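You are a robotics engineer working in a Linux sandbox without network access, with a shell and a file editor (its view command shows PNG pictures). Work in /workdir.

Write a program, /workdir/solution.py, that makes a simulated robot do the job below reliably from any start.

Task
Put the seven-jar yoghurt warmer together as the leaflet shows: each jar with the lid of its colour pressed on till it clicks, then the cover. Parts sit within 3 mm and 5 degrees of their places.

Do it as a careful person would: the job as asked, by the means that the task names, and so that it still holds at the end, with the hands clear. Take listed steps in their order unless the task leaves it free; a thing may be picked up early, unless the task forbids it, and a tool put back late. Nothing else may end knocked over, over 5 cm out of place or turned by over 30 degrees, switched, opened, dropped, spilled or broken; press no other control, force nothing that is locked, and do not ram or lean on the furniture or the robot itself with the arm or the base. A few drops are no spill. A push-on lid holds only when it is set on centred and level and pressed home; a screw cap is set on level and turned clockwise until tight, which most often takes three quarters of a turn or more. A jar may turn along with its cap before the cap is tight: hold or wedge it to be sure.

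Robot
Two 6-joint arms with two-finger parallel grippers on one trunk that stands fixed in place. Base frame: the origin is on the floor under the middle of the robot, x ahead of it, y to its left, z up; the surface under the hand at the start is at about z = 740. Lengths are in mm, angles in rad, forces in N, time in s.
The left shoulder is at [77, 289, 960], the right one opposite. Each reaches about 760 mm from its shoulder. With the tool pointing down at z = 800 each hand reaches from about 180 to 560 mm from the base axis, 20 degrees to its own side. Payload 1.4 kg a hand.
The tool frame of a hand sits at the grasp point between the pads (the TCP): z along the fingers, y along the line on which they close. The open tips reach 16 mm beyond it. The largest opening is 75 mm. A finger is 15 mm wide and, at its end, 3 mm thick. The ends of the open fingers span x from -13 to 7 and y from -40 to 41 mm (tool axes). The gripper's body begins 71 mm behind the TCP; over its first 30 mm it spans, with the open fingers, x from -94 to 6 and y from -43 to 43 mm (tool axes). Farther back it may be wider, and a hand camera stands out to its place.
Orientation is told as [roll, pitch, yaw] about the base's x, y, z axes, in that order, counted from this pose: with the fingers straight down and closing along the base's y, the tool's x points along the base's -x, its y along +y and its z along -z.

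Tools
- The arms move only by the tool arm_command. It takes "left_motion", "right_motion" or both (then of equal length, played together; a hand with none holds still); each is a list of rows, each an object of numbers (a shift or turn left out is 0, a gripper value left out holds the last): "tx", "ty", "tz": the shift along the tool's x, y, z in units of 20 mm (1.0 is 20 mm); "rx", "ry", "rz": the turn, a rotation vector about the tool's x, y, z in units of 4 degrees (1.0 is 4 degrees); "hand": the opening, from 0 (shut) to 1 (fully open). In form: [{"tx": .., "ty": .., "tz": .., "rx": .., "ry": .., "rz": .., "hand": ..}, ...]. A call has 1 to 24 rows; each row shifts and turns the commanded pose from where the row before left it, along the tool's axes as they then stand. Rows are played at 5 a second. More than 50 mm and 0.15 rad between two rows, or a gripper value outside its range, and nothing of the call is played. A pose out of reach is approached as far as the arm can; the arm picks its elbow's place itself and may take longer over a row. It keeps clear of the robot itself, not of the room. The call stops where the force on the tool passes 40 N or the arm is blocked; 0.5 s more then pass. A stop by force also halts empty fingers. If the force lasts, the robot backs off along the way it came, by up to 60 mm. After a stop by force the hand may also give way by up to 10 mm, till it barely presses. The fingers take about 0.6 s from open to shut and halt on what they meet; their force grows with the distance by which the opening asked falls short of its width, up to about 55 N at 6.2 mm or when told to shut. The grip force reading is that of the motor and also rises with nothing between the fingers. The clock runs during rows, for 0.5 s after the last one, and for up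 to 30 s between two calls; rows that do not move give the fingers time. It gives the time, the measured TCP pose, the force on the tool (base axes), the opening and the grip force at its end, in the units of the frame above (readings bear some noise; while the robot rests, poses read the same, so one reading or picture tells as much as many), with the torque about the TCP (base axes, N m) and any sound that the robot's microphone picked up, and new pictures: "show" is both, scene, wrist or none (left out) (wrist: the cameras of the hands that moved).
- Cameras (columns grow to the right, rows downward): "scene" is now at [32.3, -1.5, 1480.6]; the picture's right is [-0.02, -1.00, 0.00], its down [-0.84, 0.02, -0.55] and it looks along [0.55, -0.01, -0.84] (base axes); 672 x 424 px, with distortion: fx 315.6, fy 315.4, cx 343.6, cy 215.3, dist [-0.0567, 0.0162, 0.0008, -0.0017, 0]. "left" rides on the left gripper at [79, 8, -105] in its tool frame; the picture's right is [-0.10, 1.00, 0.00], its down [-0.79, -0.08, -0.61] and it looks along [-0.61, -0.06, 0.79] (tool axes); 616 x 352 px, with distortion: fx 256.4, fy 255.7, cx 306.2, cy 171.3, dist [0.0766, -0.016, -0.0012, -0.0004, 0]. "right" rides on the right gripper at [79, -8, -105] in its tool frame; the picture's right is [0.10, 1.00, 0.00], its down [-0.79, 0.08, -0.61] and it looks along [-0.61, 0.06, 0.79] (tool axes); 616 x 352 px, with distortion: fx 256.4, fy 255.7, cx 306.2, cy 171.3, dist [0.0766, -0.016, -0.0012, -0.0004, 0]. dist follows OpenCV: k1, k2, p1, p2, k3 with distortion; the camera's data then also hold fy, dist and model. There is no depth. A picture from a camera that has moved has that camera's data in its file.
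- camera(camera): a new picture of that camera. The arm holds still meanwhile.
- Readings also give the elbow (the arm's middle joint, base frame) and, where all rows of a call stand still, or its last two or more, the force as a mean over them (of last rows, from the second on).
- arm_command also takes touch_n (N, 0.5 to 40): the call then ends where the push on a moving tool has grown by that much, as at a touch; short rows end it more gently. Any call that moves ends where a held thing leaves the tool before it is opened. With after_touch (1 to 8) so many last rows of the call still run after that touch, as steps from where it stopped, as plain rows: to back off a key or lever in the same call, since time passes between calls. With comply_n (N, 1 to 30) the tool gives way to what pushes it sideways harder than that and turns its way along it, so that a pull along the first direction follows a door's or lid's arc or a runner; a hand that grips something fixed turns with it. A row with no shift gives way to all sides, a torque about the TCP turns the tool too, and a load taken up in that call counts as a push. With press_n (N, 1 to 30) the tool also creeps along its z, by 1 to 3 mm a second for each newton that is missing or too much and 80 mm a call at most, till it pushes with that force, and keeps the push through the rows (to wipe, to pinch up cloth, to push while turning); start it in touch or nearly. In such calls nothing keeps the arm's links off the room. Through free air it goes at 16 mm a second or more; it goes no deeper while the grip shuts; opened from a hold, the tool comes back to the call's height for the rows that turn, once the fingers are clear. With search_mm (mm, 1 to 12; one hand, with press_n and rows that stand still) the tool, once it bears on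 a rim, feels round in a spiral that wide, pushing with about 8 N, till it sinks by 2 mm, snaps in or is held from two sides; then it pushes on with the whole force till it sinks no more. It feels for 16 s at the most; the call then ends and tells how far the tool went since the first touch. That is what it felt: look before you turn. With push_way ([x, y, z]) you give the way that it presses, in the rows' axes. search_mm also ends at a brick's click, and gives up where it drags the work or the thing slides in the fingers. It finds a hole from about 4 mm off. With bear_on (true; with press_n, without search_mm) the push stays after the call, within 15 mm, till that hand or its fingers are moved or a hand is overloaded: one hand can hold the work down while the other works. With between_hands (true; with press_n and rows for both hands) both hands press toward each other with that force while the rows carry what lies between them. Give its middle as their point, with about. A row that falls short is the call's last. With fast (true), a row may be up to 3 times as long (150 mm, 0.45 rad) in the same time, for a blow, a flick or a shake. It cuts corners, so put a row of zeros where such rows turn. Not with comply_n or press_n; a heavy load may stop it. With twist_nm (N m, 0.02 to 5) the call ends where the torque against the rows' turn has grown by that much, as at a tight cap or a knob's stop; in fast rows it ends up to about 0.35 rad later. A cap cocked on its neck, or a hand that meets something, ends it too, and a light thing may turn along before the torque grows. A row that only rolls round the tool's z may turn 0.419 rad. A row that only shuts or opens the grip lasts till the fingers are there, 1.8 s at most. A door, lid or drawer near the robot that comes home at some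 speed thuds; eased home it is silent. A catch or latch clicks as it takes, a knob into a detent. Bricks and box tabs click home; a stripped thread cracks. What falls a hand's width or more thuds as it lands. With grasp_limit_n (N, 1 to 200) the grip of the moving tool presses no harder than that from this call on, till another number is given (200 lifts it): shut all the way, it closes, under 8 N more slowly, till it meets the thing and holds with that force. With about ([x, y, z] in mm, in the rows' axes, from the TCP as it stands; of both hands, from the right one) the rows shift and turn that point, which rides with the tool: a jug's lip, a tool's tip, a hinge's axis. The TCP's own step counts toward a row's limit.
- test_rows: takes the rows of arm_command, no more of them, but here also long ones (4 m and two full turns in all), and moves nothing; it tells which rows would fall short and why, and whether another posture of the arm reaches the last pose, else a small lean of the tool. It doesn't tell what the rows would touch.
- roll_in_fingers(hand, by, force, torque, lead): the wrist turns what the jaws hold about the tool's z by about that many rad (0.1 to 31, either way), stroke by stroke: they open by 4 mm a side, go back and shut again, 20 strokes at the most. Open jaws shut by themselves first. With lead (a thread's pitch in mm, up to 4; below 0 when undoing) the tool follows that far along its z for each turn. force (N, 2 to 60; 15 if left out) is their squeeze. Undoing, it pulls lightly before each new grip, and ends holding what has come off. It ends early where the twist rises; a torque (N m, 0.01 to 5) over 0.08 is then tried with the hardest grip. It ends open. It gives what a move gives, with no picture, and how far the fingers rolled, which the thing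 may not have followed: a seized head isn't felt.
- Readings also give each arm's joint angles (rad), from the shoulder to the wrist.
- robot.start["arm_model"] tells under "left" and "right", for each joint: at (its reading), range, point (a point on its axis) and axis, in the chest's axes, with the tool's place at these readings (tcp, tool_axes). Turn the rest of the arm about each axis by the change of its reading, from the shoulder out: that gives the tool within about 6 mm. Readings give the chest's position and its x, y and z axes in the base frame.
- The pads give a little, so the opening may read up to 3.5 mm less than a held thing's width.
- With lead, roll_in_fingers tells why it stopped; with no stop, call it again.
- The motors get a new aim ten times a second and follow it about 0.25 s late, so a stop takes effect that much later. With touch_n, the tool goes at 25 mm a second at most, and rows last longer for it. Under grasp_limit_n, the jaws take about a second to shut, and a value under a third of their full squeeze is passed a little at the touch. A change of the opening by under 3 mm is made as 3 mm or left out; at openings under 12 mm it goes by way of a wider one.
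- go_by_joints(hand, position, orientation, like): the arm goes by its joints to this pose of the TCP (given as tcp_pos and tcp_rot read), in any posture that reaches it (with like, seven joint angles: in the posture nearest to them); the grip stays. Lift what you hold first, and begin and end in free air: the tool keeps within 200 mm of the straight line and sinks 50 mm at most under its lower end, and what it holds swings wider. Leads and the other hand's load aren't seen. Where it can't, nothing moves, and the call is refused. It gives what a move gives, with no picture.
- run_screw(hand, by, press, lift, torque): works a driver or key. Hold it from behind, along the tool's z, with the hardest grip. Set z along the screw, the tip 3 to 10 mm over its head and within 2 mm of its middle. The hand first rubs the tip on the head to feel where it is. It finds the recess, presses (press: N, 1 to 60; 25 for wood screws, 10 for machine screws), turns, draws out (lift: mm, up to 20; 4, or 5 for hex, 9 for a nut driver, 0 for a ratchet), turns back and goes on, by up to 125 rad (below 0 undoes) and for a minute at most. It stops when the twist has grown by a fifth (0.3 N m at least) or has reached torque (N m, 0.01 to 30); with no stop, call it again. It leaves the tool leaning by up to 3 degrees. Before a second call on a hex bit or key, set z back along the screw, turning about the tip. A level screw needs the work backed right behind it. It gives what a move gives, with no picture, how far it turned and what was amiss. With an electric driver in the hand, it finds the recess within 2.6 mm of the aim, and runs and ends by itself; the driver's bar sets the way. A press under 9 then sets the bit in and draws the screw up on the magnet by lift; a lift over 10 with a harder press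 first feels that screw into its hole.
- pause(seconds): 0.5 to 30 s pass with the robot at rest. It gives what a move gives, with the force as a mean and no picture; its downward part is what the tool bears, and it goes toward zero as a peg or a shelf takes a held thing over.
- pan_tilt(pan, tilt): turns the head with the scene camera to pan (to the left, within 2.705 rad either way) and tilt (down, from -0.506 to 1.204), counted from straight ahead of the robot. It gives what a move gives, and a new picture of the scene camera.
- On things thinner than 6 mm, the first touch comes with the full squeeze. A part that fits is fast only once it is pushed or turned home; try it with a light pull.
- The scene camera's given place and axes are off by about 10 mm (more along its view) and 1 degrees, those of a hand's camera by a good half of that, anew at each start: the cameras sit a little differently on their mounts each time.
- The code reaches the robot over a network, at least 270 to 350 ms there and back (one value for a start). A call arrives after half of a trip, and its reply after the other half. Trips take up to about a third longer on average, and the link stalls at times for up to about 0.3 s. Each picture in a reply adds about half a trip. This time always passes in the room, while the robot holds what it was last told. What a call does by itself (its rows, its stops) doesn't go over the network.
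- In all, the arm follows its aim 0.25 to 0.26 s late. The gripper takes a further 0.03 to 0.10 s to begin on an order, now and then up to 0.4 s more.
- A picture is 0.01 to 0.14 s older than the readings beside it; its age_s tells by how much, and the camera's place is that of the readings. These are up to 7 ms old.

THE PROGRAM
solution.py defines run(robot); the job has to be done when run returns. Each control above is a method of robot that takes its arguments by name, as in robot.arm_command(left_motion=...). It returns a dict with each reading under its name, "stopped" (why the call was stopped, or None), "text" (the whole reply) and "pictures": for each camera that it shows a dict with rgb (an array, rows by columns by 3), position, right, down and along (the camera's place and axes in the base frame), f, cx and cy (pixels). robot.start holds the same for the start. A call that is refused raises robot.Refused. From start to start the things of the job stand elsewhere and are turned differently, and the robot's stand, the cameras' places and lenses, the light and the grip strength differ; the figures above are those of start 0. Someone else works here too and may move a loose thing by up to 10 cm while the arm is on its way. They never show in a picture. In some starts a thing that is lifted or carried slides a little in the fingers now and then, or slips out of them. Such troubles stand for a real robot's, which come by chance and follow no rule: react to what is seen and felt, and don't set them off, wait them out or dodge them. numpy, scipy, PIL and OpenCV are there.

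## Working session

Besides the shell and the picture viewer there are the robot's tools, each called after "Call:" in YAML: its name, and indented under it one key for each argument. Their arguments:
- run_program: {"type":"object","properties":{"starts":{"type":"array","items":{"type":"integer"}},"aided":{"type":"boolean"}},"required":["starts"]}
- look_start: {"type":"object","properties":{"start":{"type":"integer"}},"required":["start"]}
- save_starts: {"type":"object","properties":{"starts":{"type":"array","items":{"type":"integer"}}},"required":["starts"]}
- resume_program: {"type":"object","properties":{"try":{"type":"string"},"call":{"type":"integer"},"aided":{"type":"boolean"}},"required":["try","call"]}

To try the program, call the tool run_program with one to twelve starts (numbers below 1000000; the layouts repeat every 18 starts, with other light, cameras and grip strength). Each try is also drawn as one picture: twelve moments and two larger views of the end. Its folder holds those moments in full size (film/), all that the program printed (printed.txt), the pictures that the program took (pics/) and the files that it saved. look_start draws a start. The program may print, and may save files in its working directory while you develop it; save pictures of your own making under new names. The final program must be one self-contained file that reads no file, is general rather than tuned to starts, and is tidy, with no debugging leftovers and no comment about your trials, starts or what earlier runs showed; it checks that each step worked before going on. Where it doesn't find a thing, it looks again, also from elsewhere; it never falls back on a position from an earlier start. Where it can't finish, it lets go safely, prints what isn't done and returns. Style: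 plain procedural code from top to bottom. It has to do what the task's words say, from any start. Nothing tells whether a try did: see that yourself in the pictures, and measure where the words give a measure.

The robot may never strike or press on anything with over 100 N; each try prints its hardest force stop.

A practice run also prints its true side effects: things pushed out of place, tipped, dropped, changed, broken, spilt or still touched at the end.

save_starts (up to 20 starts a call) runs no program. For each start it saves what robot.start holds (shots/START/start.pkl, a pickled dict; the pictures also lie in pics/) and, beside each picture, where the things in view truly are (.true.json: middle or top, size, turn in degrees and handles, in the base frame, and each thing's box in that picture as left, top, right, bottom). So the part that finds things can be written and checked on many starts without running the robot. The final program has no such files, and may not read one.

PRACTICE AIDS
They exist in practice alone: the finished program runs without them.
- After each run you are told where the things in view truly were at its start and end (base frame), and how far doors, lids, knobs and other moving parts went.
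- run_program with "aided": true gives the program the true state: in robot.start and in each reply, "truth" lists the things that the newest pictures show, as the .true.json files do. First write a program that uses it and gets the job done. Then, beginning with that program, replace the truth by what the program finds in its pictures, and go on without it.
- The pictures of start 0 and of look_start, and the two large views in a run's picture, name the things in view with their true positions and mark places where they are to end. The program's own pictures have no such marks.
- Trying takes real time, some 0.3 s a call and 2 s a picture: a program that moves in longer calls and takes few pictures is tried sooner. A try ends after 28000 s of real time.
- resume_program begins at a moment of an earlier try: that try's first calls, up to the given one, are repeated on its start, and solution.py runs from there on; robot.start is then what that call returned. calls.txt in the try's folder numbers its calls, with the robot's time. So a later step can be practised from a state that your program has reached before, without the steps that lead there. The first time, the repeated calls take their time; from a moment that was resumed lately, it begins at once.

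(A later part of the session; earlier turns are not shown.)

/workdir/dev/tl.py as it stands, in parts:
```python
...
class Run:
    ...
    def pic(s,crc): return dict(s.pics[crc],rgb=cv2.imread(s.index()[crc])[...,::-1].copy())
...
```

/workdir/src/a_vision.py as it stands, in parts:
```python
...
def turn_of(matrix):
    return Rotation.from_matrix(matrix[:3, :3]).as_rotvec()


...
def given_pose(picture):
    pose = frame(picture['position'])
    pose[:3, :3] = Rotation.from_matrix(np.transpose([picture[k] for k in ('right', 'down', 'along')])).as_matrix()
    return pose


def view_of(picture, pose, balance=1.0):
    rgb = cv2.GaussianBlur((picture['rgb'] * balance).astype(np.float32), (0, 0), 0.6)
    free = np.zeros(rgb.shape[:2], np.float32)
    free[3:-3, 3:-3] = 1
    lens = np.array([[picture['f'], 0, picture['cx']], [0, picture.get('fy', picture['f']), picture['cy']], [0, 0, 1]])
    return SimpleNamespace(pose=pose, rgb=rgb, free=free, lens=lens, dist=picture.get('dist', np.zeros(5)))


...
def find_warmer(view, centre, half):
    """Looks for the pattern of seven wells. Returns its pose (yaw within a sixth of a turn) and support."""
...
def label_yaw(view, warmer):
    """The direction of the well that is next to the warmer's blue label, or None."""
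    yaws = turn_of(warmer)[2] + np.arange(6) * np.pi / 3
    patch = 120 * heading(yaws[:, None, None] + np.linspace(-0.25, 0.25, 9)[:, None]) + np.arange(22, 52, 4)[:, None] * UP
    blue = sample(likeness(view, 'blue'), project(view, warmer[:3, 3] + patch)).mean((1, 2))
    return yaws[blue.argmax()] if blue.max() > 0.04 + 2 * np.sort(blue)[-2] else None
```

```bash
cd /workdir && cat src/c_job.py; cat dev/wrap.py; cat dev/mk.sh; cat dev/lg.py
```

```text
# ---------------------------------------------------------------- finding things

TABLE_MIDDLE, TABLE_HALF = np.array([455.0, -30.0, BOARD_Z]), (225, 615)
WARMER = SimpleNamespace(radius=120.0, shoulder=105.0)
# kind, colour, the outline and tint that give it away from afar, least score; the plainest to see come first
SIGNS = [(COVER, 'blue', KNOB, 'blue', 0.5), (LIDS, 'red', LID, 'red', 0.35), (LIDS, 'green', LID, 'green', 0.3),
         (LIDS, 'white', LID, 'bright', 0.3), (JARS, 'red', JAR, 'red', 0.12), (JARS, 'green', JAR, 'green', 0.07),
         (JARS, 'white', GLASS, 'white', 0.14)]


def head_view(site):
    """Clears the view and takes a picture from the head."""
    for arm in site.arms:
        if apart(tip_pose(arm)[:3, 3], arm.rest[:3, 3]) > 30:
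            travel(arm, arm.rest)
    picture = site.robot.camera(camera='scene')['pictures']['scene']
    return view_of(picture, shifted(given_pose(picture), site.head_shift), site.balance)


def standing_warmer(site):
    return SimpleNamespace(kind=WARMER, at=site.warmer[:3, 3])


def survey(site, view, centre=TABLE_MIDDLE, half=TABLE_HALF):
    """The parts that the view shows outside the warmer, at most as many of each as are still to be put in."""
    things = [standing_warmer(site)]
    for kind, colour, outline, tint, least in SIGNS:
        count = sum(step.kind is kind and step.colour == colour for step in site.steps)
        if not count:
            continue
        spots, scores = scan(view, outline, tint, centre, half, 5)
        peaks = (scores == maximum_filter(scores, 9)) & (scores > least)
        found = [(score * 0.5 ** sum(apart(at, miss) < 25 for miss in site.misses), at)
                 for score, at in zip(scores[peaks], spots[peaks]) if is_vacant(at, kind, things)]
        if len(found) > count:
            found = [(score * fit(view, kind.outline, colour, frame(at), [4, 4, 1, 0, 0, 0])[1], at) for score, at in found]
        limit = len(things) + count
        for _, at in sorted(found, key=lambda candidate: -candidate[0]):
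            if len(things) < limit and is_vacant(at, kind, things):
                things.append(SimpleNamespace(kind=kind, colour=colour, at=at))
    return things[1:]


def is_vacant(at, kind, things):
    return all(apart(at, thing.at) > kind.radius + thing.kind.radius - 14 for thing in things)


def free_spot(site, view):
    """The middle of the widest stretch of bare table that both arms reach."""
    cell = 4
    spots = np.stack(np.meshgrid(np.arange(150, 640, cell), np.arange(-400, 400, cell), [TABLE_Z], indexing='ij'), -1)[:, :, 0]
    rgb = sample(view.rgb, project(view, spots)) + 5
    tint = rgb / rgb.sum(-1, keepdims=True)
    reached = np.all([apart(spots, arm.shoulder) < 490 for arm in site.arms], 0)
    bare = np.linalg.norm(tint - np.median(tint[reached], axis=0), axis=-1) < 0.055
    room = cell * distance_transform_edt(np.pad(median_filter(bare, 3), 1))[1:-1, 1:-1]
    room = np.minimum(room, apart(spots, site.warmer[:3, 3]) - WARMER.radius - 15)
    return spots[reached][room[reached].argmax()]


# ---------------------------------------------------------------- planning the hand's pose

BODY = np.array([[5, 45, -87], [-95, 45, -87], [95, 25, -108], [95, 0, -108]])
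STAND_X, STAND_Z = 165.0, 895.0


def clearance(pose, opening, things):
    """The least gap between the hand and the things, the table or the robot's stand."""
    half = np.vstack([FINGER - [0, (FULL_OPENING - opening) / 2, 0], BODY])
    points = place(pose, np.vstack([half, half * [1, -1, 1]]))
    gaps = [np.maximum(points[:, 0] - STAND_X, points[:, 2] - STAND_Z), place(pose, BODY)[:, 2] - BOARD_Z]
    for thing in things:
        level, height = apart(points, thing.at), points[:, 2] - thing.at[2]
        gaps.append(np.max([level - thing.kind.radius, height - thing.kind.shoulder], 0))
    return np.concatenate(gaps).min()


def best_yaw(arm, kind, at, tilt, things):
    """The merit (below 0 if there is no good one) and yaw of the best pose for holding a thing that stands there."""
    options = []
    for turn in range(-60, 61, 5):
        yaw = outward(arm, at) + np.radians(turn)
        pose = hand_pose(at + kind.grip * UP, yaw, tilt)
        if stretch(arm, shifted(pose, 45 * UP)) < STRETCH_LIMIT - 5:
            options.append((min(clearance(pose, kind.width + 13, things), 12) - abs(turn) / 20, yaw))
    return max(options, default=(-99, 0.0))


def best_tilt(arm, thing, others, target, target_others):
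    """The tilt of the hand that serves both for taking a thing and for putting it at the target, or None."""
    merit, tilt = max((min(best_yaw(arm, thing.kind, thing.at, tilt, others)[0],
                           best_yaw(arm, thing.kind, target, tilt, target_others)[0]) - (tilt - 20) / 8, tilt)
                      for tilt in range(20, 45, 2))
    return tilt if merit > -7 else None


def carrying(arm, target, yaw):
    """The pose of the finger ends that brings the held thing to the target pose."""
    pose = hand_pose((0, 0, 0), yaw, arm.tilt)
    pose = frame(turn=np.cross((pose @ arm.hold)[:3, 2], target[:3, 2])) @ pose
    return shifted(pose, target[:3, 3] - (pose @ arm.hold)[:3, 3])


# ---------------------------------------------------------------- taking and setting down

def pick(site, arm, thing, others, tilt):
    """Homes in on a thing with the hand's camera, grips it and lifts it."""
    kind = thing.kind
    yaw = best_yaw(arm, kind, thing.at, tilt, others)[1]
    lookout = hand_pose(thing.at + (max(kind.height, 90) + 28) * UP - 50 * heading(yaw), yaw, tilt)
    view = travel(arm, lookout, opening=kind.width + 16, look=True)
    pose = locate(view, thing, frame(thing.at), [11, 11, 6, 0, 0, 0])
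    if pose is None:
        site.misses.append(thing.at)
        raise Trouble(f'the {thing.colour} {kind.name} is not where it was seen')
    above = hand_pose(pose[:3, 3] + (kind.height + 12) * UP, yaw, tilt)
    view = move(arm, within_reach(arm, shifted(above, UP * (lookout - above)[2, 3] * 0.7)), above, look=True)
    for tolerance in (7, 4):
        closer = locate(view, thing, pose, [3, 3, 3, 1, 1, 0])
        if closer is None or np.linalg.norm((closer - pose)[:3, 3]) > tolerance:
            raise Trouble(f'the {thing.colour} {kind.name} has moved')
        pose = closer
        grasp = hand_pose(pose[:3, 3] + kind.grip * UP, yaw, tilt)
        if tolerance > 4:
            if lower(arm, grasp) > 5:
                raise Trouble(f'something is in the way of the fingers at the {thing.colour} {kind.name}')
            view = move(arm, look=True)
    settle(arm, grasp, 1.6)
    arm.held, arm.tilt, arm.hold = thing, tilt, np.linalg.inv(tip_pose(arm)) @ pose
    grip(arm, 0)
    check_grip(arm)


def check_grip(arm):
    thing = arm.held
    if abs(gap(arm) - thing.kind.width) > 4:
        arm.held = None
        raise Trouble(f'the {thing.colour} {thing.kind.name} is not in the fingers')


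def see_held(arm, view):
    """Measures how the held thing sits in the fingers, and masks it out of the view."""
    check_grip(arm)
    thing, tip = arm.held, tip_pose(arm)
    pose = locate(view, thing, tip @ arm.hold, [3, 3, 3, 2, 2, 0])
    if pose is None:
        raise Trouble(f'the {thing.colour} {thing.kind.name} has shifted in the fingers')
    arm.hold = np.linalg.inv(tip) @ pose
    radius, foot, top = (thing.kind.radius, 0, 50) if thing.kind is JARS else thing.kind.opaque
    ring = radius * heading(np.linspace(0, 2 * np.pi, 40))
    hide(view, place(pose, np.vstack([ring + foot * UP, ring + top * UP])), 2)


def let_go(arm):
    """Opens a little and rises off the thing."""
    kind, arm.held = arm.held.kind, None
    grip(arm, kind.width + 9)
    move(arm, within_reach(arm, shifted(tip_pose(arm), (kind.height - kind.grip + 20) * UP)), step=20)


def set_down(arm, at, others):
    """Stands the held thing on the table."""
    yaw = best_yaw(arm, arm.held.kind, at, arm.tilt, others)[1]
    see_held(arm, travel(arm, carrying(arm, frame(at + 30 * UP), yaw), look=True))
    lower(arm, carrying(arm, frame(at - 14 * UP), yaw))
    let_go(arm)


# ---------------------------------------------------------------- assembling

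def see_warmer(site, view, spread):
    """Updates the warmer's pose from a view of the right hand."""
    pose, support = fit(view, filled_warmer(site.contents), None, site.warmer, [spread] * 3 + [0.8] * 3)
    if support < 0.3:
        raise Trouble('the warmer is not where it was seen')
    site.warmer = pose


def see_seated(site, view, thing, spread):
    """The pose in the warmer's axes of a thing that is expected at its place there, or None."""
    others = [other for other in site.contents if other is not thing]
    outline = in_sight(thing.kind.outline, 0, [SimpleNamespace(kind=o.kind, at=o.at - thing.at) for o in others + [thing]])
    pose = locate(view, thing, site.warmer @ frame(thing.at), spread, outline)
    return None if pose is None else np.linalg.inv(site.warmer) @ pose


def contents_in_base(site, but_near):
    things = [SimpleNamespace(kind=thing.kind, at=place(site.warmer, thing.at)) for thing in site.contents]
    return [thing for thing in things if apart(thing.at, but_near) > 20]


def align(site, step, yaw, rise, tolerance):
    """Holds the thing over its place, and corrects by sight until it is centred. Returns the place's pose."""
    arm = site.right
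    jar = step.jar if step.kind is LIDS else None
    for _ in range(5):
        view = move(arm, carrying(arm, site.warmer @ frame(step.at + rise * UP), yaw), step=20, look=True)
        see_held(arm, view)
        see_warmer(site, view, 2)
        if jar:
            seen = see_seated(site, view, jar, [1.5, 1.5, 0.7, 0, 0, 0])
            if seen is None:
                raise Trouble(f'the {jar.colour} jar is not seen in its well')
            jar.at = seen[:3, 3]
            step.at = jar.at + LID_SEAT * UP
        target = site.warmer @ frame(step.at)
        if apart((np.linalg.inv(target) @ tip_pose(arm) @ arm.hold)[:3, 3], 0) < tolerance:
            break
    return target


def press_lid(arm, target, yaw):
    """Slides the held lid onto its jar and bears down until it snaps."""
    for rise in (8, 4, 0, -3, -3, -4, -4, -4, -4):
        command(arm, rows_to(arm, [carrying(arm, target @ frame(rise * UP), yaw)], 6))
        if 'heard: snap' in arm.reply['text']:
            return True
    return False


def put_in(site, step):
    arm = site.right
    target = site.warmer @ frame(step.at)
    yaw = best_yaw(arm, step.kind, target[:3, 3], arm.tilt, contents_in_base(site, target[:3, 3]))[1]
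    over = carrying(arm, frame(target[:3, 3] * [1, 1, 0] + CLEAR_Z * UP - 35 * heading(yaw)), yaw)
    view = travel(arm, over, look=True)
    see_held(arm, view)
    see_warmer(site, view, 5)
    move(arm, within_reach(arm, carrying(arm, site.warmer @ frame(step.at * [1, 1, 0] + 122 * UP), yaw)))
    if step.kind is JARS:
        target = align(site, step, yaw, 27, 1.3)
        if lower(arm, carrying(arm, target @ frame(-2 * UP), yaw)) > 8:
            raise Trouble(f'the {step.colour} jar does not go into its well')
    elif step.kind is LIDS:
        target = align(site, step, yaw, 13, 0.9)
        step.snapped = press_lid(arm, target, yaw)
    else:
        target = align(site, step, yaw, 16, 1.0)
        lower(arm, carrying(arm, target @ frame(-3 * UP), yaw))
    let_go(arm)


def inspect(site, step):
    """Looks whether the step's thing sits at its place."""
    arm = site.right
    at = place(site.warmer, step.at)
    yaw = outward(arm, at)
    view = travel(arm, hand_pose(at * [1, 1, 0] + (CLEAR_Z + step.kind.grip / 2) * UP - 30 * heading(yaw), yaw, 22),
                  opening=FULL_OPENING, look=True)
    see_warmer(site, view, 3)
    pose = see_seated(site, view, step, [2, 2, 3, 2, 2, 0])
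    if pose is None or apart(pose[:3, 3], step.at) > 4 or abs(pose[2, 3] - step.at[2]) > 3 or lean(pose) > 4:
        raise Trouble(f'the {step.colour} {step.kind.name} does not sit right')
    step.at = pose[:3, 3]


def fetch(site, step):
    """Gets the step's thing into the right hand, by way of the table's middle where it is out of reach."""
    right, target = site.right, place(site.warmer, step.at)
    for _ in range(2):
        view = head_view(site)
        things = survey(site, view)
        matches = [thing for thing in things if thing.kind is step.kind and thing.colour == step.colour]
        if not matches:
            raise Trouble(f'no {step.colour} {step.kind.name} is seen')
        thing = min(matches, key=lambda match: apart(match.at, right.shoulder))
        others = [other for other in things if other is not thing] + [standing_warmer(site)]
        tilt = best_tilt(right, thing, others, target, contents_in_base(site, target))
        if tilt:
            return pick(site, right, thing, others, tilt)
        arm = min(site.arms, key=lambda arm: apart(thing.at, arm.shoulder))
        spot = free_spot(site, view)
        tilt = best_tilt(arm, thing, others, spot, others)
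        if not tilt:
            break
        pick(site, arm, thing, others, tilt)
        set_down(arm, spot, others)
    raise Trouble(f'the {step.colour} {step.kind.name} is out of reach')


LID_SEAT, COVER_SEAT = 59.0, 50.0


def leaflet_steps():
    """White in the middle, then red and green by turns with green at the label; jars, lids, cover."""
    wells = [('white', 0), ('red', 2), ('red', 4), ('red', 6), ('green', 1), ('green', 3), ('green', 5)]
    jars = [SimpleNamespace(kind=JARS, colour=colour, at=well_centres()[k] + WELL_FLOOR * UP) for colour, k in wells]
    lids = [SimpleNamespace(kind=LIDS, colour=jar.colour, at=jar.at + LID_SEAT * UP, jar=jar) for jar in jars]
    return jars + lids + [SimpleNamespace(kind=COVER, colour='blue', at=COVER_SEAT * UP)]


def set_up(site):
    """Finds the warmer, and uses it to bring the cameras and both arms into agreement."""
    view = head_view(site)
    seen, support = find_warmer(view, np.array([480.0, 0.0, TABLE_Z]), (170, 330))
    site.balance = colour_balance(view, seen)
    view.rgb *= site.balance
    yaw = label_yaw(view, seen)
    if support < 0.45 or yaw is None:
        raise Trouble('the warmer is not seen')
    warmer = frame([seen[0, 3], seen[1, 3], TABLE_Z], yaw * UP)
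    for arm in site.arms:
        site.warmer = calibrate_arm(arm, warmer)
        travel(arm, arm.rest)
    site.head_shift = (site.warmer - seen)[:3, 3]


def recover(site):
    for arm in site.arms:
        if arm.held:
            move(arm, within_reach(arm, shifted(tip_pose(arm), 40 * UP)))
            set_down(arm, free_spot(site, head_view(site)), [standing_warmer(site)])


def run(robot):
    left, right = make_arm(robot, 'left'), make_arm(robot, 'right')
    site = SimpleNamespace(robot=robot, arms=(left, right), right=right, steps=leaflet_steps(), contents=[], misses=[],
                           head_shift=np.zeros(3), balance=1.0)
    set_up(site)
    failures = 0
    while site.steps and failures < 4:
        step = site.steps[0]
        try:
            fetch(site, step)
            put_in(site, step)
            inspect(site, step)
            site.contents.append(site.steps.pop(0))
            failures = 0
        except Trouble as trouble:
            print(trouble)
            failures += 1
            if 'sit right' in str(trouble):
                site.contents.append(site.steps.pop(0))
            recover(site)
    travel(right, right.rest)


# ---- development recorder
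import pickle as _pickle, time as _time, traceback as _tb, zlib as _zlib, sys as _sys
_LOG, _FITS, _EV = [], [], []
def _strip(r):
    r = dict(r); r['pictures'] = {k: {**{a: b for a, b in p.items() if a != 'rgb'}, 'crc': _zlib.crc32(np.ascontiguousarray(p['rgb']))} for k, p in (r.get('pictures') or {}).items()}
    return r
def _by(): return [f.name for f in _tb.extract_stack() if f.name[0] not in '_<' and f.name not in ('run', 'call', 'main')][-5:]
class _Rec:
    def __init__(s, robot): s._r = robot; s.start = robot.start; s.Refused = robot.Refused; _LOG.append(('start', {}, _strip(robot.start)))
    def __getattr__(s, name):
        def call(**kw):
            r = getattr(s._r, name)(**kw); _LOG.append((name, kw, dict(_strip(r), by=_by()))); return r
        return call
_view_of, _fit, _run = view_of, fit, run
def view_of(picture, *a, **k):
    v = _view_of(picture, *a, **k); v.crc = _zlib.crc32(np.ascontiguousarray(picture['rgb'])); v.balance = a[1] if len(a) > 1 else 1.0; return v
def fit(view, outline, colour, guess, spread, *a, **k):
    pose, support = _fit(view, outline, colour, guess, spread, *a, **k)
    name = [n for n, o in globals().items() if o is outline]
    _FITS.append(dict(call=len(_LOG) - 1, crc=view.crc, cam=view.pose.copy(), balance=view.balance, free=_zlib.compress(np.packbits(view.free > .5).tobytes()), shape=name[0] if name else '?',
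                      colour=colour, guess=guess.copy(), spread=list(spread), pose=pose.copy(), support=support, by=_by()[:-1],
                      points=[np.asarray(x, 'f4' if i < 2 else 'i1') for i, x in enumerate(outline(place(np.linalg.inv(pose), view.pose[:3, 3])))]))
    return pose, support
def _plain(o, depth=0):
    if isinstance(o, SimpleNamespace):
        if hasattr(o, 'rgb'): return 'view'
        if hasattr(o, 'radius'): return getattr(o, 'name', 'warmer')
        return {k: _plain(v, depth + 1) for k, v in vars(o).items() if k not in ('robot', 'reply', 'model') and depth < 3}
    if isinstance(o, (list, tuple)): return [_plain(v, depth) for v in o]
    if callable(o): return 'f'
    return o.copy() if isinstance(o, np.ndarray) else o
def _trace(name):
    f = globals()[name]
    def _g(*a, **k):
        e = dict(name=name, first=len(_LOG) - 1, args=_plain(a)); _EV.append(e)
        try:
            r = f(*a, **k); e['result'] = _plain(r); return r
        except Trouble as t:
            e['trouble'] = str(t); raise
        finally:
            e['last'] = len(_LOG) - 1; e['after'] = _plain(a)
    globals()[name] = _g
for _n in 'set_up survey free_spot pick set_down put_in align press_lid press_home inspect lower recover fetch let_go'.split():
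    if _n in globals(): _trace(_n)
def run(robot):
    t = _time.process_time()
    try:
        _run(_Rec(robot))
    finally:
        _pickle.dump((_LOG, _FITS), open('rec.pkl', 'wb')); _pickle.dump(_EV, open('ev.pkl', 'wb')); print('cpu %.0f calls %d' % (_time.process_time() - t, len(_LOG)))
#!/bin/sh
cd /workdir; cat src/a_vision.py src/b_arm.py "$@" > solution.py; python3 -c "import solution"; rm -rf __pycache__
# usage: lg.py RUNDIR first last   -- one line a call, with fits and the truth of the nearest thing
import sys; sys.path.insert(0,'/workdir/dev')
from tl import *
def pose_of(r,h):
    return np.array(r[h+'_tcp_pos'])
def line(R,i,fits=True):
    name,kw,r=R.log[i]; h='left' if 'left_motion' in kw else 'right'; s='%d %.0fs %s'%(i,r.get('time',0),'>'.join(r.get('by',[])[-4:]).replace('>command','').replace('>move','.m'))
    if name=='arm_command':
        p=pose_of(r,h); s+=' %s%d %s F%s g%.1f'%(h[0],len(kw[h+'_motion']),p.round(1),np.round(r[h+'_ft_force']).astype(int),r[h+'_finger_gap'])
        ex=[l for l in r['text'].split('\n') if l.startswith('heard') or 'reach' in l]
        if r['stopped']: s+=' STOP '+r['stopped'][:70].replace('(right hand)','').replace('stopped in ','')
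        s+=' '.join(['']+ex)[:60]
        T=[t for t in r.get('truth') or [] if 'warmer' not in t['name'] or 'cover' in t['name']]
        for t in sorted(T,key=lambda t:np.linalg.norm(np.array(t['centre'])-p+[0,0,35]))[:2]:
            if np.linalg.norm(np.array(t['centre'][:2])-p[:2])<40: s+=' |%s%s %d,%d,%d t%d'%(t['name'][0],t['name'][-3],*t['centre'][:2],t['foot_top_z'][0],t['tilt'])
    if fits:
        for f in R.fits:
            if f['call']==i: s+='\n      %s %s %.2f n%d %s d%s lean %.1f'%([b for b in f['by'] if b!='locate'][-1],f['shape'][:4],f['support'],len(f['points'][0]),f['pose'][:3,3].round(1),(f['pose']-f['guess'])[:3,3].round(1),lean(f['pose']))
    return s.replace('[ ','[').replace('  ',' ').replace('  ',' ')
if __name__=='__main__':
    d=sys.argv[1]; R=Run(glob.glob('/workdir/runs/*'+d)[0])
    for i in range(int(sys.argv[2]),min(int(sys.argv[3]),len(R.log))): print(line(R,i,len(sys.argv)<5))
```

```bash
cd /workdir && ls; ls runs | tail -8; cat dev/tl.py; ls runs/014_start12 runs/014_start12/film; cat runs/014_start12/printed.txt | tail -20
```

```text
dev
pics
runs
shots
solution.py
src
start0
tmp
013_start12
013_start13
013_start16
013_start2
013_start5
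014_start0
014_start1
014_start12
import sys,pickle,json,glob,time,os
sys.path[:0]=['/workdir/src','/workdir/dev']
import numpy as np, cv2
np.set_printoptions(suppress=True,linewidth=200,precision=2)
from a_vision import *
def put(f,im): cv2.imwrite(f,np.ascontiguousarray(im[...,::-1]).astype('u1'))
def show(view,items,sc=2,up=True,box=None,label=''):
    o=cv2.resize(np.clip(view.rgb,0,255).astype('u1'),None,fx=sc,fy=sc,interpolation=cv2.INTER_CUBIC); allp=[]
    for k,(outline,pose) in enumerate(items):
        pts,_,kinds=outline(place(np.linalg.inv(pose),view.pose[:3,3])); u=project(view,place(pose,pts)); fr=sample(view.free,u)>.5; allp.append(u)
        for p,f in zip(u,fr):
            if abs(p).max()<3000: cv2.circle(o,tuple(np.round(((p+.5)*sc-.5)*16).astype(int)),14,[(255,0,255),(0,255,255),(255,255,0)][k%3] if f else (0,0,255),-1,cv2.LINE_AA,4)
    if box is not None:
        a=np.vstack(allp); c=(a.min(0)+a.max(0))/2*sc; o=cv2.getRectSubPix(o,box,(float(round(c[0]))+.5,float(round(c[1]))+.5))
    o=o[::-1,::-1].copy() if up else o
    if label: cv2.putText(o,label,(3,14),0,.5,(0,0,0),3); cv2.putText(o,label,(3,14),0,.5,(255,255,0),1)
    return o
def grid(ims,cols,f='tmp/a.png'):
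    H=max(i.shape[0] for i in ims);W=max(i.shape[1] for i in ims)
    ims=[cv2.copyMakeBorder(i,0,H-i.shape[0],0,W-i.shape[1],0) for i in ims]
    while len(ims)%cols: ims.append(ims[0]*0)
    put(f,np.vstack([np.hstack(ims[i:i+cols]) for i in range(0,len(ims),cols)]))
def start(i): return pickle.load(open(f'/workdir/shots/{i}/start.pkl','rb'))
def true(i,cam='scene'): return json.load(open(glob.glob(f'/workdir/shots/{i}/pics/*{cam}.true.json')[0]))
def shape_fit(make,x0,sel,spread=(3,3,3,1,1,0),widths=(4,3,2,1.5,1.5),prior=None):
    x=np.array(x0,float); n=len(x)
    for w in widths:
        A=[];B=[];W=[]
        O=make(*x); rowsA=[]
        for k,(v,P,col) in enumerate(sel):
            eye=place(np.linalg.inv(P),v.pose[:3,3]); pts,ah,kinds=O(eye)
            seen=sample(v.free,project(v,place(P,pts)))>.5
            u,nn,kk,sl=edge_lines(v,O,P); off,pr=edge_profiles(v,col,u,nn,kk,w+.5)
            pk=pr[:,1:-1].argmax(1)+1; a,b,c=(pr[np.arange(len(pk)),pk+j] for j in(-1,0,1))
            m=off[pk]+.25*np.clip((c-a)/np.maximum(2*b-a-c,1e-6),-1,1)
            J=np.zeros((len(u),n+6*len(sel))); J[:,n+6*k:n+6*k+6]=sl
            for j in range(n):
                y=x.copy(); y[j]+=1e-4; p2=make(*y)(eye)[0]
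                J[:,j]=((project(v,place(P,p2))[seen]-u)*nn).sum(1)/1e-4
            A.append(J);B.append(m);W.append(b*(b>=np.maximum(a,c))*(b>.1))
        A,B,W=np.vstack(A),np.concatenate(B),np.concatenate(W)
        sp=np.r_[np.full(n,10.) if prior is None else prior,np.tile(np.r_[spread[:3],np.radians(spread[3:])]+1e-6,len(sel))]; d=np.zeros(len(sp))
        for _ in range(10):
            t=W/(.25+(B-A@d)**2); d=np.linalg.solve((A.T*t)@A+np.diag(4/sp**2),A.T@(t*B))
        x+=d[:n]
        for k,s in enumerate(sel): s[1]=nudged(s[1],d[n+6*k:n+6*k+6])
        print(x,np.median(abs(B-A@d)[W>0]).round(3))
    return x
import zlib
class Run:
    def __init__(s,d):
        s.d=glob.glob(f'/workdir/runs/{d:03d}_*')[0] if isinstance(d,int) else d
        s.log,s.fits=pickle.load(open(s.d+'/rec.pkl','rb')); s.files=None
        s.pics={p['crc']:p for _,_,r in s.log for p in r['pictures'].values()}
    def index(s):
        if s.files is None:
            f=s.d+'/crc.pkl'
            if not os.path.exists(f): pickle.dump({zlib.crc32(np.ascontiguousarray(cv2.imread(g)[...,::-1])):g for g in glob.glob(s.d+'/pics/*.png')},open(f,'wb'))
            s.files=pickle.load(open(f,'rb'))
        return s.files
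    def pic(s,crc): return dict(s.pics[crc],rgb=cv2.imread(s.index()[crc])[...,::-1].copy())
    def view(s,f):
        v=view_of(s.pic(f['crc']),f['cam'],f['balance']); v.free=np.unpackbits(np.frombuffer(zlib.decompress(f['free']),'u1'))[:v.free.size].reshape(v.free.shape).astype('f4'); return v
    def show(s,fs,sc=1,box=None,label=None):
        fs=fs if isinstance(fs,list) else [fs]; v=s.view(fs[0])
        return show(v,[((lambda e,f=f:f['points']),f['pose']) for f in fs],sc,v.rgb.shape[0]==352,box,label or '%d '%fs[0]['call']+' '.join('%.2f'%f['support'] for f in fs))
runs/014_start12:
calls.txt
crc.pkl
ev.pkl
film
film.png
pics
printed.txt
rec.pkl
solution.py

runs/014_start12/film:
00_0s.png
01_27s.png
02_61s.png
03_87s.png
04_110s.png
05_141s.png
06_192s.png
07_230s.png
08_273s.png
09_325s.png
10_420s.png
11_450s.png
    _run(_Rec(robot))
    ~~~~^^^^^^^^^^^^^
  File "solution.py", line 920, in run
    recover(site)
    ~~~~~~~^^^^^^
  File "solution.py", line 960, in _g
    r = f(*a, **k); e['result'] = _plain(r); return r
  File "solution.py", line 898, in recover
    set_down(arm, free_spot(site, head_view(site)), [standing_warmer(site)])
    ~~~~~~~~^^^^^^^^^^^^^^^^^^^^^^^^^^^^^^^^^^^^^^^^^^^^^^^^^^^^^^^^^^^^^^^^
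  File "solution.py", line 960, in _g
    r = f(*a, **k); e['result'] = _plain(r); return r
  File "solution.py", line 750, in set_down
    see_held(arm, travel(arm, carrying(arm, frame(at + 30 * UP), yaw), look=True))
                  ~~~~~~^^^^^^^^^^^^^^^^^^^^^^^^^^^^^^^^^^^^^^^^^^^^^^^^^^^^^^^^^
  File "solution.py", line 510, in travel
    return move(arm, *above, within_reach(arm, goal), **options)
  File "solution.py", line 488, in move
    raise Trouble(f'the {arm.name} arm {stop}')
<run_path>.Trouble: the right arm stopped in row 6 (right hand): the held thing left the tool; the commanded pose is now the measured one
```

```bash
cd /workdir && python3 dev/lg.py 014_start12 128 200 x
```

```text
128 335s fetch>pick>lower r5 [515.3 -498.1 770.8] F[1 -1 0] g75.0 |wl 520,-499,750 t0
129 337s fetch>pick.m r2 [515.2 -498. 770.6] F[0 0 1] g75.0 |wl 520,-499,750 t0
130 339s fetch>pick>grip r1 [515.2 -497.8 770.5] F[1 0 1] g56.6 |wl 520,-500,750 t0
131 344s put_in>travel.m r21 [454.6 -158.3 892.7] F[-1 -1 -1] g56.6 |wl 458,-156,872 t1 |rj 431,-180,772 t0
132 346s put_in.m r2 [479.6 -133.6 882.9] F[-4 -1 -1] g56.6 |wl 483,-131,862 t1 |wj 484,-130,772 t0
133 348s put_in>align.m r4 [479.5 -131.2 867.4] F[0 0 0] g56.6 |wl 483,-129,847 t1 |wj 484,-130,772 t0
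134 351s put_in>align.m r3 [479.5 -132.3 864.1] F[1 0 0] g56.6 |wl 482,-129,843 t1 |wj 484,-130,772 t0
135 354s put_in>align.m r3 [481. -133.2 865.8] F[-2 0 0] g56.6 |wl 483,-129,845 t1 |wj 484,-130,772 t0
136 357s put_in>align.m r3 [481. -135.2 865.9] F[-2 -1 0] g56.6 |wl 483,-131,845 t0 |wj 484,-130,772 t0
137 360s put_in>press_lid r2 [480.4 -134.9 860.8] F[-2 0 0] g56.6 |wj 484,-130,772 t0 |wl 483,-131,841 t0
138 361s put_in>press_lid r1 [481.2 -135.3 857.7] F[1 0 1] g56.6 |wj 484,-130,772 t0 |wl 484,-131,837 t0
139 362s put_in>press_lid r2 [481. -133.8 852.2] F[0 0 4] g56.6 |wj 484,-130,772 t0 |wl 484,-131,832 t1
140 363s put_in>press_lid r1 [481.5 -134.3 851.8] F[-1 0 6] g56.6 |wj 484,-130,772 t0 |wl 484,-131,832 t0
141 364s put_in>press_lid r1 [481.6 -134.1 851.2] F[-3 -1 7] g56.6 |wj 484,-130,772 t0 |wl 484,-130,832 t0
142 365s put_in>press_lid r1 [481.8 -134.6 850.8] F[0 -1 12] g56.6 |wj 484,-130,772 t0 |wl 484,-130,832 t0
143 366s put_in>press_lid r1 [481.4 -134. 850.5] F[-2 -1 11] g56.6 |wj 484,-130,772 t0 |wl 485,-130,832 t0
144 367s put_in>press_lid r1 [481. -134. 849.4] F[-2 0 12] g56.6 heard: snap |wj 484,-130,772 t0 |wl 484,-130,831 t0
145 369s put_in>let_go>grip r1 [481.5 -133.5 851.4] F[1 1 0] g66.6 |wj 484,-130,772 t0 |wl 484,-130,831 t0
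146 371s put_in>let_go.m r3 [478.7 -136.2 868.6] F[-2 -1 0] g66.6 |wl 484,-130,831 t0 |wj 484,-130,772 t0
147 373s inspect>travel.m r7 [451.8 -144.8 892.9] F[1 0 1] g74.6 |wl 484,-130,831 t0 |wj 484,-130,772 t0
148 378s head_view>travel.m r14 [246.6 -486.5 985.5] F[0 -1 1] g74.6
149 0s fetch>head_view
150 382s pick>travel.m r9 [386.1 -544.1 884.9] F[0 1 -1] g74.6
151 385s fetch>pick.m r7 [422.6 -574.8 790.2] F[0 -1 0] g74.6 |rl 425,-577,750 t0
152 387s fetch>pick>lower r6 [422.7 -575.1 769.6] F[-1 1 0] g74.6 |rl 425,-577,750 t0
153 388s fetch>pick.m r2 [422.7 -575.2 769.7] F[0 1 0] g74.6 |rl 425,-577,750 t0
154 390s pick>settle.m r1 [421.3 -576.4 769.2] F[-1 1 0] g74.6 |rl 425,-577,750 t0
155 392s fetch>pick>grip r1 [421.7 -576.7 769.2] F[-1 2 0] g56.6 |rl 426,-578,751 t0
156 397s put_in>travel.m r22 [401.7 -207.4 893.1] F[-1 0 -1] g56.6 |rl 404,-205,876 t1
157 399s put_in.m r2 [427. -180.8 881. ] F[-2 0 0] g56.6 |rl 429,-178,864 t0 |rj 431,-180,772 t0
158 400s put_in>align.m r4 [427.4 -181.4 862.9] F[0 0 0] g56.6 |rj 431,-180,772 t0 |rl 430,-178,846 t1
159 403s put_in>align.m r3 [429.6 -183.4 862.3] F[-2 0 0] g56.6 |rj 431,-180,772 t0 |rl 431,-180,845 t0
160 404s put_in>press_lid r2 [429.3 -182.9 855.6] F[0 0 1] g56.6 |rj 431,-180,772 t0 |rl 431,-180,839 t0
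161 406s put_in>press_lid r1 [429. -182.5 850.8] F[0 0 0] g56.6 |rj 431,-180,772 t0 |rl 431,-180,834 t1
162 407s put_in>press_lid r1 [429.8 -183.6 848.4] F[0 0 4] g56.6 |rj 431,-180,772 t0 |rl 431,-180,832 t1
163 408s put_in>press_lid r1 [429.3 -182.3 848. ] F[-1 0 7] g56.6 |rj 431,-180,772 t0 |rl 432,-180,832 t1
164 409s put_in>press_lid r1 [429.8 -183.6 847.2] F[-3 0 12] g56.6 |rj 431,-180,772 t0 |rl 432,-180,832 t1
165 410s put_in>press_lid r1 [429.3 -183.4 845.9] F[-3 -1 17] g56.6 heard: snap |rj 431,-180,772 t0 |rl 431,-180,831 t0
166 412s put_in>let_go>grip r1 [429.4 -182.9 847. ] F[0 0 1] g66.5 |rj 431,-180,772 t0 |rl 431,-180,831 t0
167 413s put_in>let_go.m r3 [431.1 -183.5 864.7] F[1 0 -2] g66.5 |rl 431,-180,831 t0 |rj 431,-180,772 t0
168 415s inspect>travel.m r8 [399.9 -191.4 894.8] F[1 1 0] g75.0 |rl 431,-180,831 t0 |rj 431,-180,772 t0
169 420s head_view>travel.m r12 [244.4 -488.5 984.7] F[0 1 -1] g75.0
170 0s fetch>head_view
171 425s pick>travel.m r14 [568.5 -474.9 881.3] F[0 0 -1] g75.0
172 428s fetch>pick.m r7 [609.5 -498.4 792. ] F[0 -1 0] g75.0 |rl 615,-499,750 t0
173 430s fetch>pick>lower r7 [609.1 -498.3 767.5] F[0 0 1] g75.0 |rl 615,-499,750 t0
174 431s fetch>pick.m r2 [609. -498.2 767.4] F[0 0 1] g75.0 |rl 615,-499,750 t0
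175 433s fetch>pick>grip r1 [609.6 -498. 767.3] F[1 0 2] g56.6 |rl 615,-499,750 t0
176 438s put_in>travel.m r19 [518.4 -179.2 887.3] F[-2 0 0] g56.6 |rl 521,-176,870 t1 |gj 500,-199,772 t0
177 440s put_in.m r2 [547.9 -155.1 883.2] F[-3 0 0] g56.6 |rl 551,-152,867 t0 |rj 553,-150,772 t0
178 442s put_in>align.m r4 [546.4 -154.8 861.6] F[0 0 0] g56.6 |rj 553,-150,772 t0 |rl 550,-152,845 t0
179 444s recover.m r2 [544.5 -154.9 898.4] F[0 1 -1] g56.6 |rl 548,-152,880 t1 |rj 553,-150,772 t0
180 448s head_view>travel.m r17 [249. -486. 985.1] F[-1 1 0] g56.6 |rl 251,-490,959 t10
181 0s recover>head_view
182 450s set_down>travel.m r24 [257. -386.6 970.3] F[0 -1 1] g0.0 STOP row 6 : the held thing left the tool; the comma heard: thud |rl 244,-419,740 t0
```

View /workdir/start0/pics/000_scene.png

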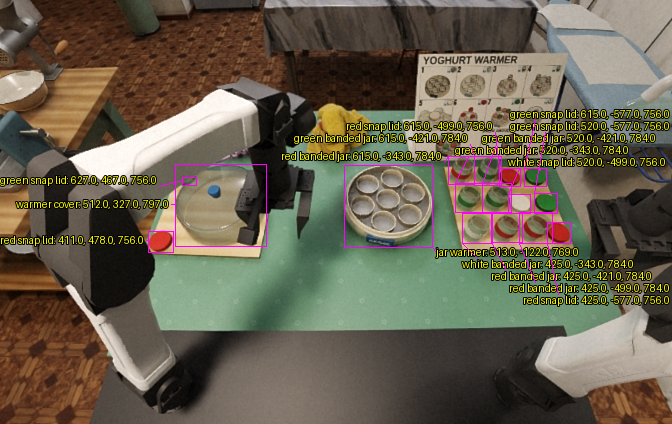

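```bash
cd /workdir && cat > tmp/w1.py <<'E'
import sys; sys.path.insert(0,'/workdir/dev')
from tl import *
from collections import Counter
C=Counter()
for d in sorted(glob.glob('/workdir/runs/01[0-4]*')):
    if not os.path.exists(d+'/rec.pkl'): continue
    try: R=Run(d)
    except Exception as e: continue
    for n,k,r in R.log:
        for l in r.get('text','').split('\n'):
            if 'heard' in l: C[l[:100]]+=1
        if r.get('stopped'): C[''.join(c for c in r['stopped'] if not c.isdigit())[:130]]+=1
for k,v in C.items(): print(v,k)
R=Run(glob.glob('/workdir/runs/014_start12')[0])
print(R.log[165][2]['text'][:900]); print(R.log[165][2].keys())
for d in ['014_start0','014_start12']:
    R=Run('/workdir/runs/'+d)
    for i,(n,k,r) in enumerate(R.log):
        if n=='camera':
            p=R.pic(r['pictures']['scene']['crc']); v=view_of(p,given_pose(p)); t=time.time()
            pose,s=find_warmer(v,np.array([500.,-100,740]),(110,110)); print(d,i,pose[:3,3],np.degrees(turn_of(pose)[2]).round(1),round(s,2),np.degrees(label_yaw(v,pose) or 0).round(),round(time.time()-t,1))
E
python3 tmp/w1.py
```

```text
2 heard: thud
3 stopped in row  (right hand): the held thing left the tool; the commanded pose is now the measured one
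2 heard: snap
time: 409.9
left_tcp_pos: [245.1, 487.4, 987.5]
left_tcp_rot: [0.045, -0.349, 0.754]
left_ft_force: [0.1, -0.1, -0.6]
left_moment: [0.01, 0.03, -0.01]
left_finger_gap: 75.0
left_gripper_force: 0.0
left_joint angles: [-0.764, -0.188, 0.0, 1.963, 1.018, 1.613, -0.009]
left_elbow: [39.0, 280.1, 1219.2]
right_tcp_pos: [429.3, -183.4, 845.9]
right_tcp_rot: [0.037, -0.338, 0.748]
right_ft_force: [-2.6, -0.7, 17.4]
right_moment: [-0.19, -0.07, -0.06]
right_finger_gap: 56.6
right_gripper_force: 54.8
right_joint angles: [0.276, 0.433, 0.0, 1.836, 0.586, 1.388, -0.452]
right_elbow: [185.9, -264.1, 1199.9]
right joints allow a turn about the tool's z of: [2.618, -1.571]
chest position: [-0.3, 0.2, 959.9]
chest axes: [[1.0, 0.0, 0.0004], [0.0, 1.0, -0.0001], [-0.0004, 0.0001, 1.0]]
head pan, tilt: [-0.106, 1.016]
heard: snap
dict_keys(['stopped', 'text', 'time', 'left_tcp_pos', 'left_tcp_rot', 'left_ft_force', 'left_moment', 'left_finger_gap', 'left_gripper_force', 'left_joint angles', 'left_elbow', 'right_tcp_pos', 'right_tcp_rot', 'right_ft_force', 'right_moment', 'right_finger_gap', 'right_gripper_force', 'right_joint angles', 'right_elbow', "right joints allow a turn about the tool's z of", 'chest position', 'chest axes', 'head pan, tilt', 'heard', 'truth', 'pictures', 'by'])
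014_start0 2 [ 529.59 -128.57  750.29] 45.4 0.72 165.0 0.8
014_start0 13 [ 529.75 -128.52  750.13] 45.4 0.72 165.0 0.8
014_start0 28 [ 529.72 -128.46  750.16] 45.3 0.68 165.0 0.8
014_start0 42 [ 529.83 -128.92  750.12] 45.3 0.66 165.0 0.7
014_start0 58 [ 531.67 -129.46  748.64] 45.2 0.61 165.0 0.8
014_start0 77 [ 532.25 -129.74  747.93] 45.1 0.57 165.0 0.9
014_start0 92 [ 532.25 -129.72  748.03] 45.1 0.52 165.0 1.0
014_start0 108 [ 532.89 -130.37  747.41] 45.2 0.52 165.0 0.9
014_start0 123 [ 534.68 -130.91  746.68] 45.3 0.43 165.0 0.9
014_start0 135 [ 534.65 -131.02  746.81] 45.3 0.43 165.0 0.9
014_start12 2 [ 477.22 -115.1   744.14] 44.3 0.72 164.0 0.9
014_start12 13 [ 477.04 -115.05  744.35] 44.2 0.73 164.0 0.9
014_start12 27 [ 477.06 -114.95  744.48] 44.2 0.71 164.0 0.9
014_start12 42 [ 476.63 -115.17  745.06] 44.3 0.68 164.0 0.9
014_start12 58 [ 477.06 -115.45  745.37] 44.3 0.63 164.0 0.8
014_start12 77 [ 476.68 -115.34  745.96] 44.1 0.64 164.0 0.9
014_start12 93 [ 478.01 -115.68  744.4 ] 44.2 0.58 164.0 1.0
014_start12 110 [ 476.89 -117.15  747.22] 44.5 0.52 165.0 1.0
014_start12 125 [ 479.89 -116.89  745.17] 44.5 0.47 164.0 1.0
014_start12 149 [ 480.12 -116.95  745.37] 44.5 0.39 164.0 1.0
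014_start12 170 [ 481.2  -116.88  743.31] 44.4 0.38 164.0 0.9
014_start12 181 [ 481.31 -116.92  742.91] 44.5 0.38 164.0 0.9
```

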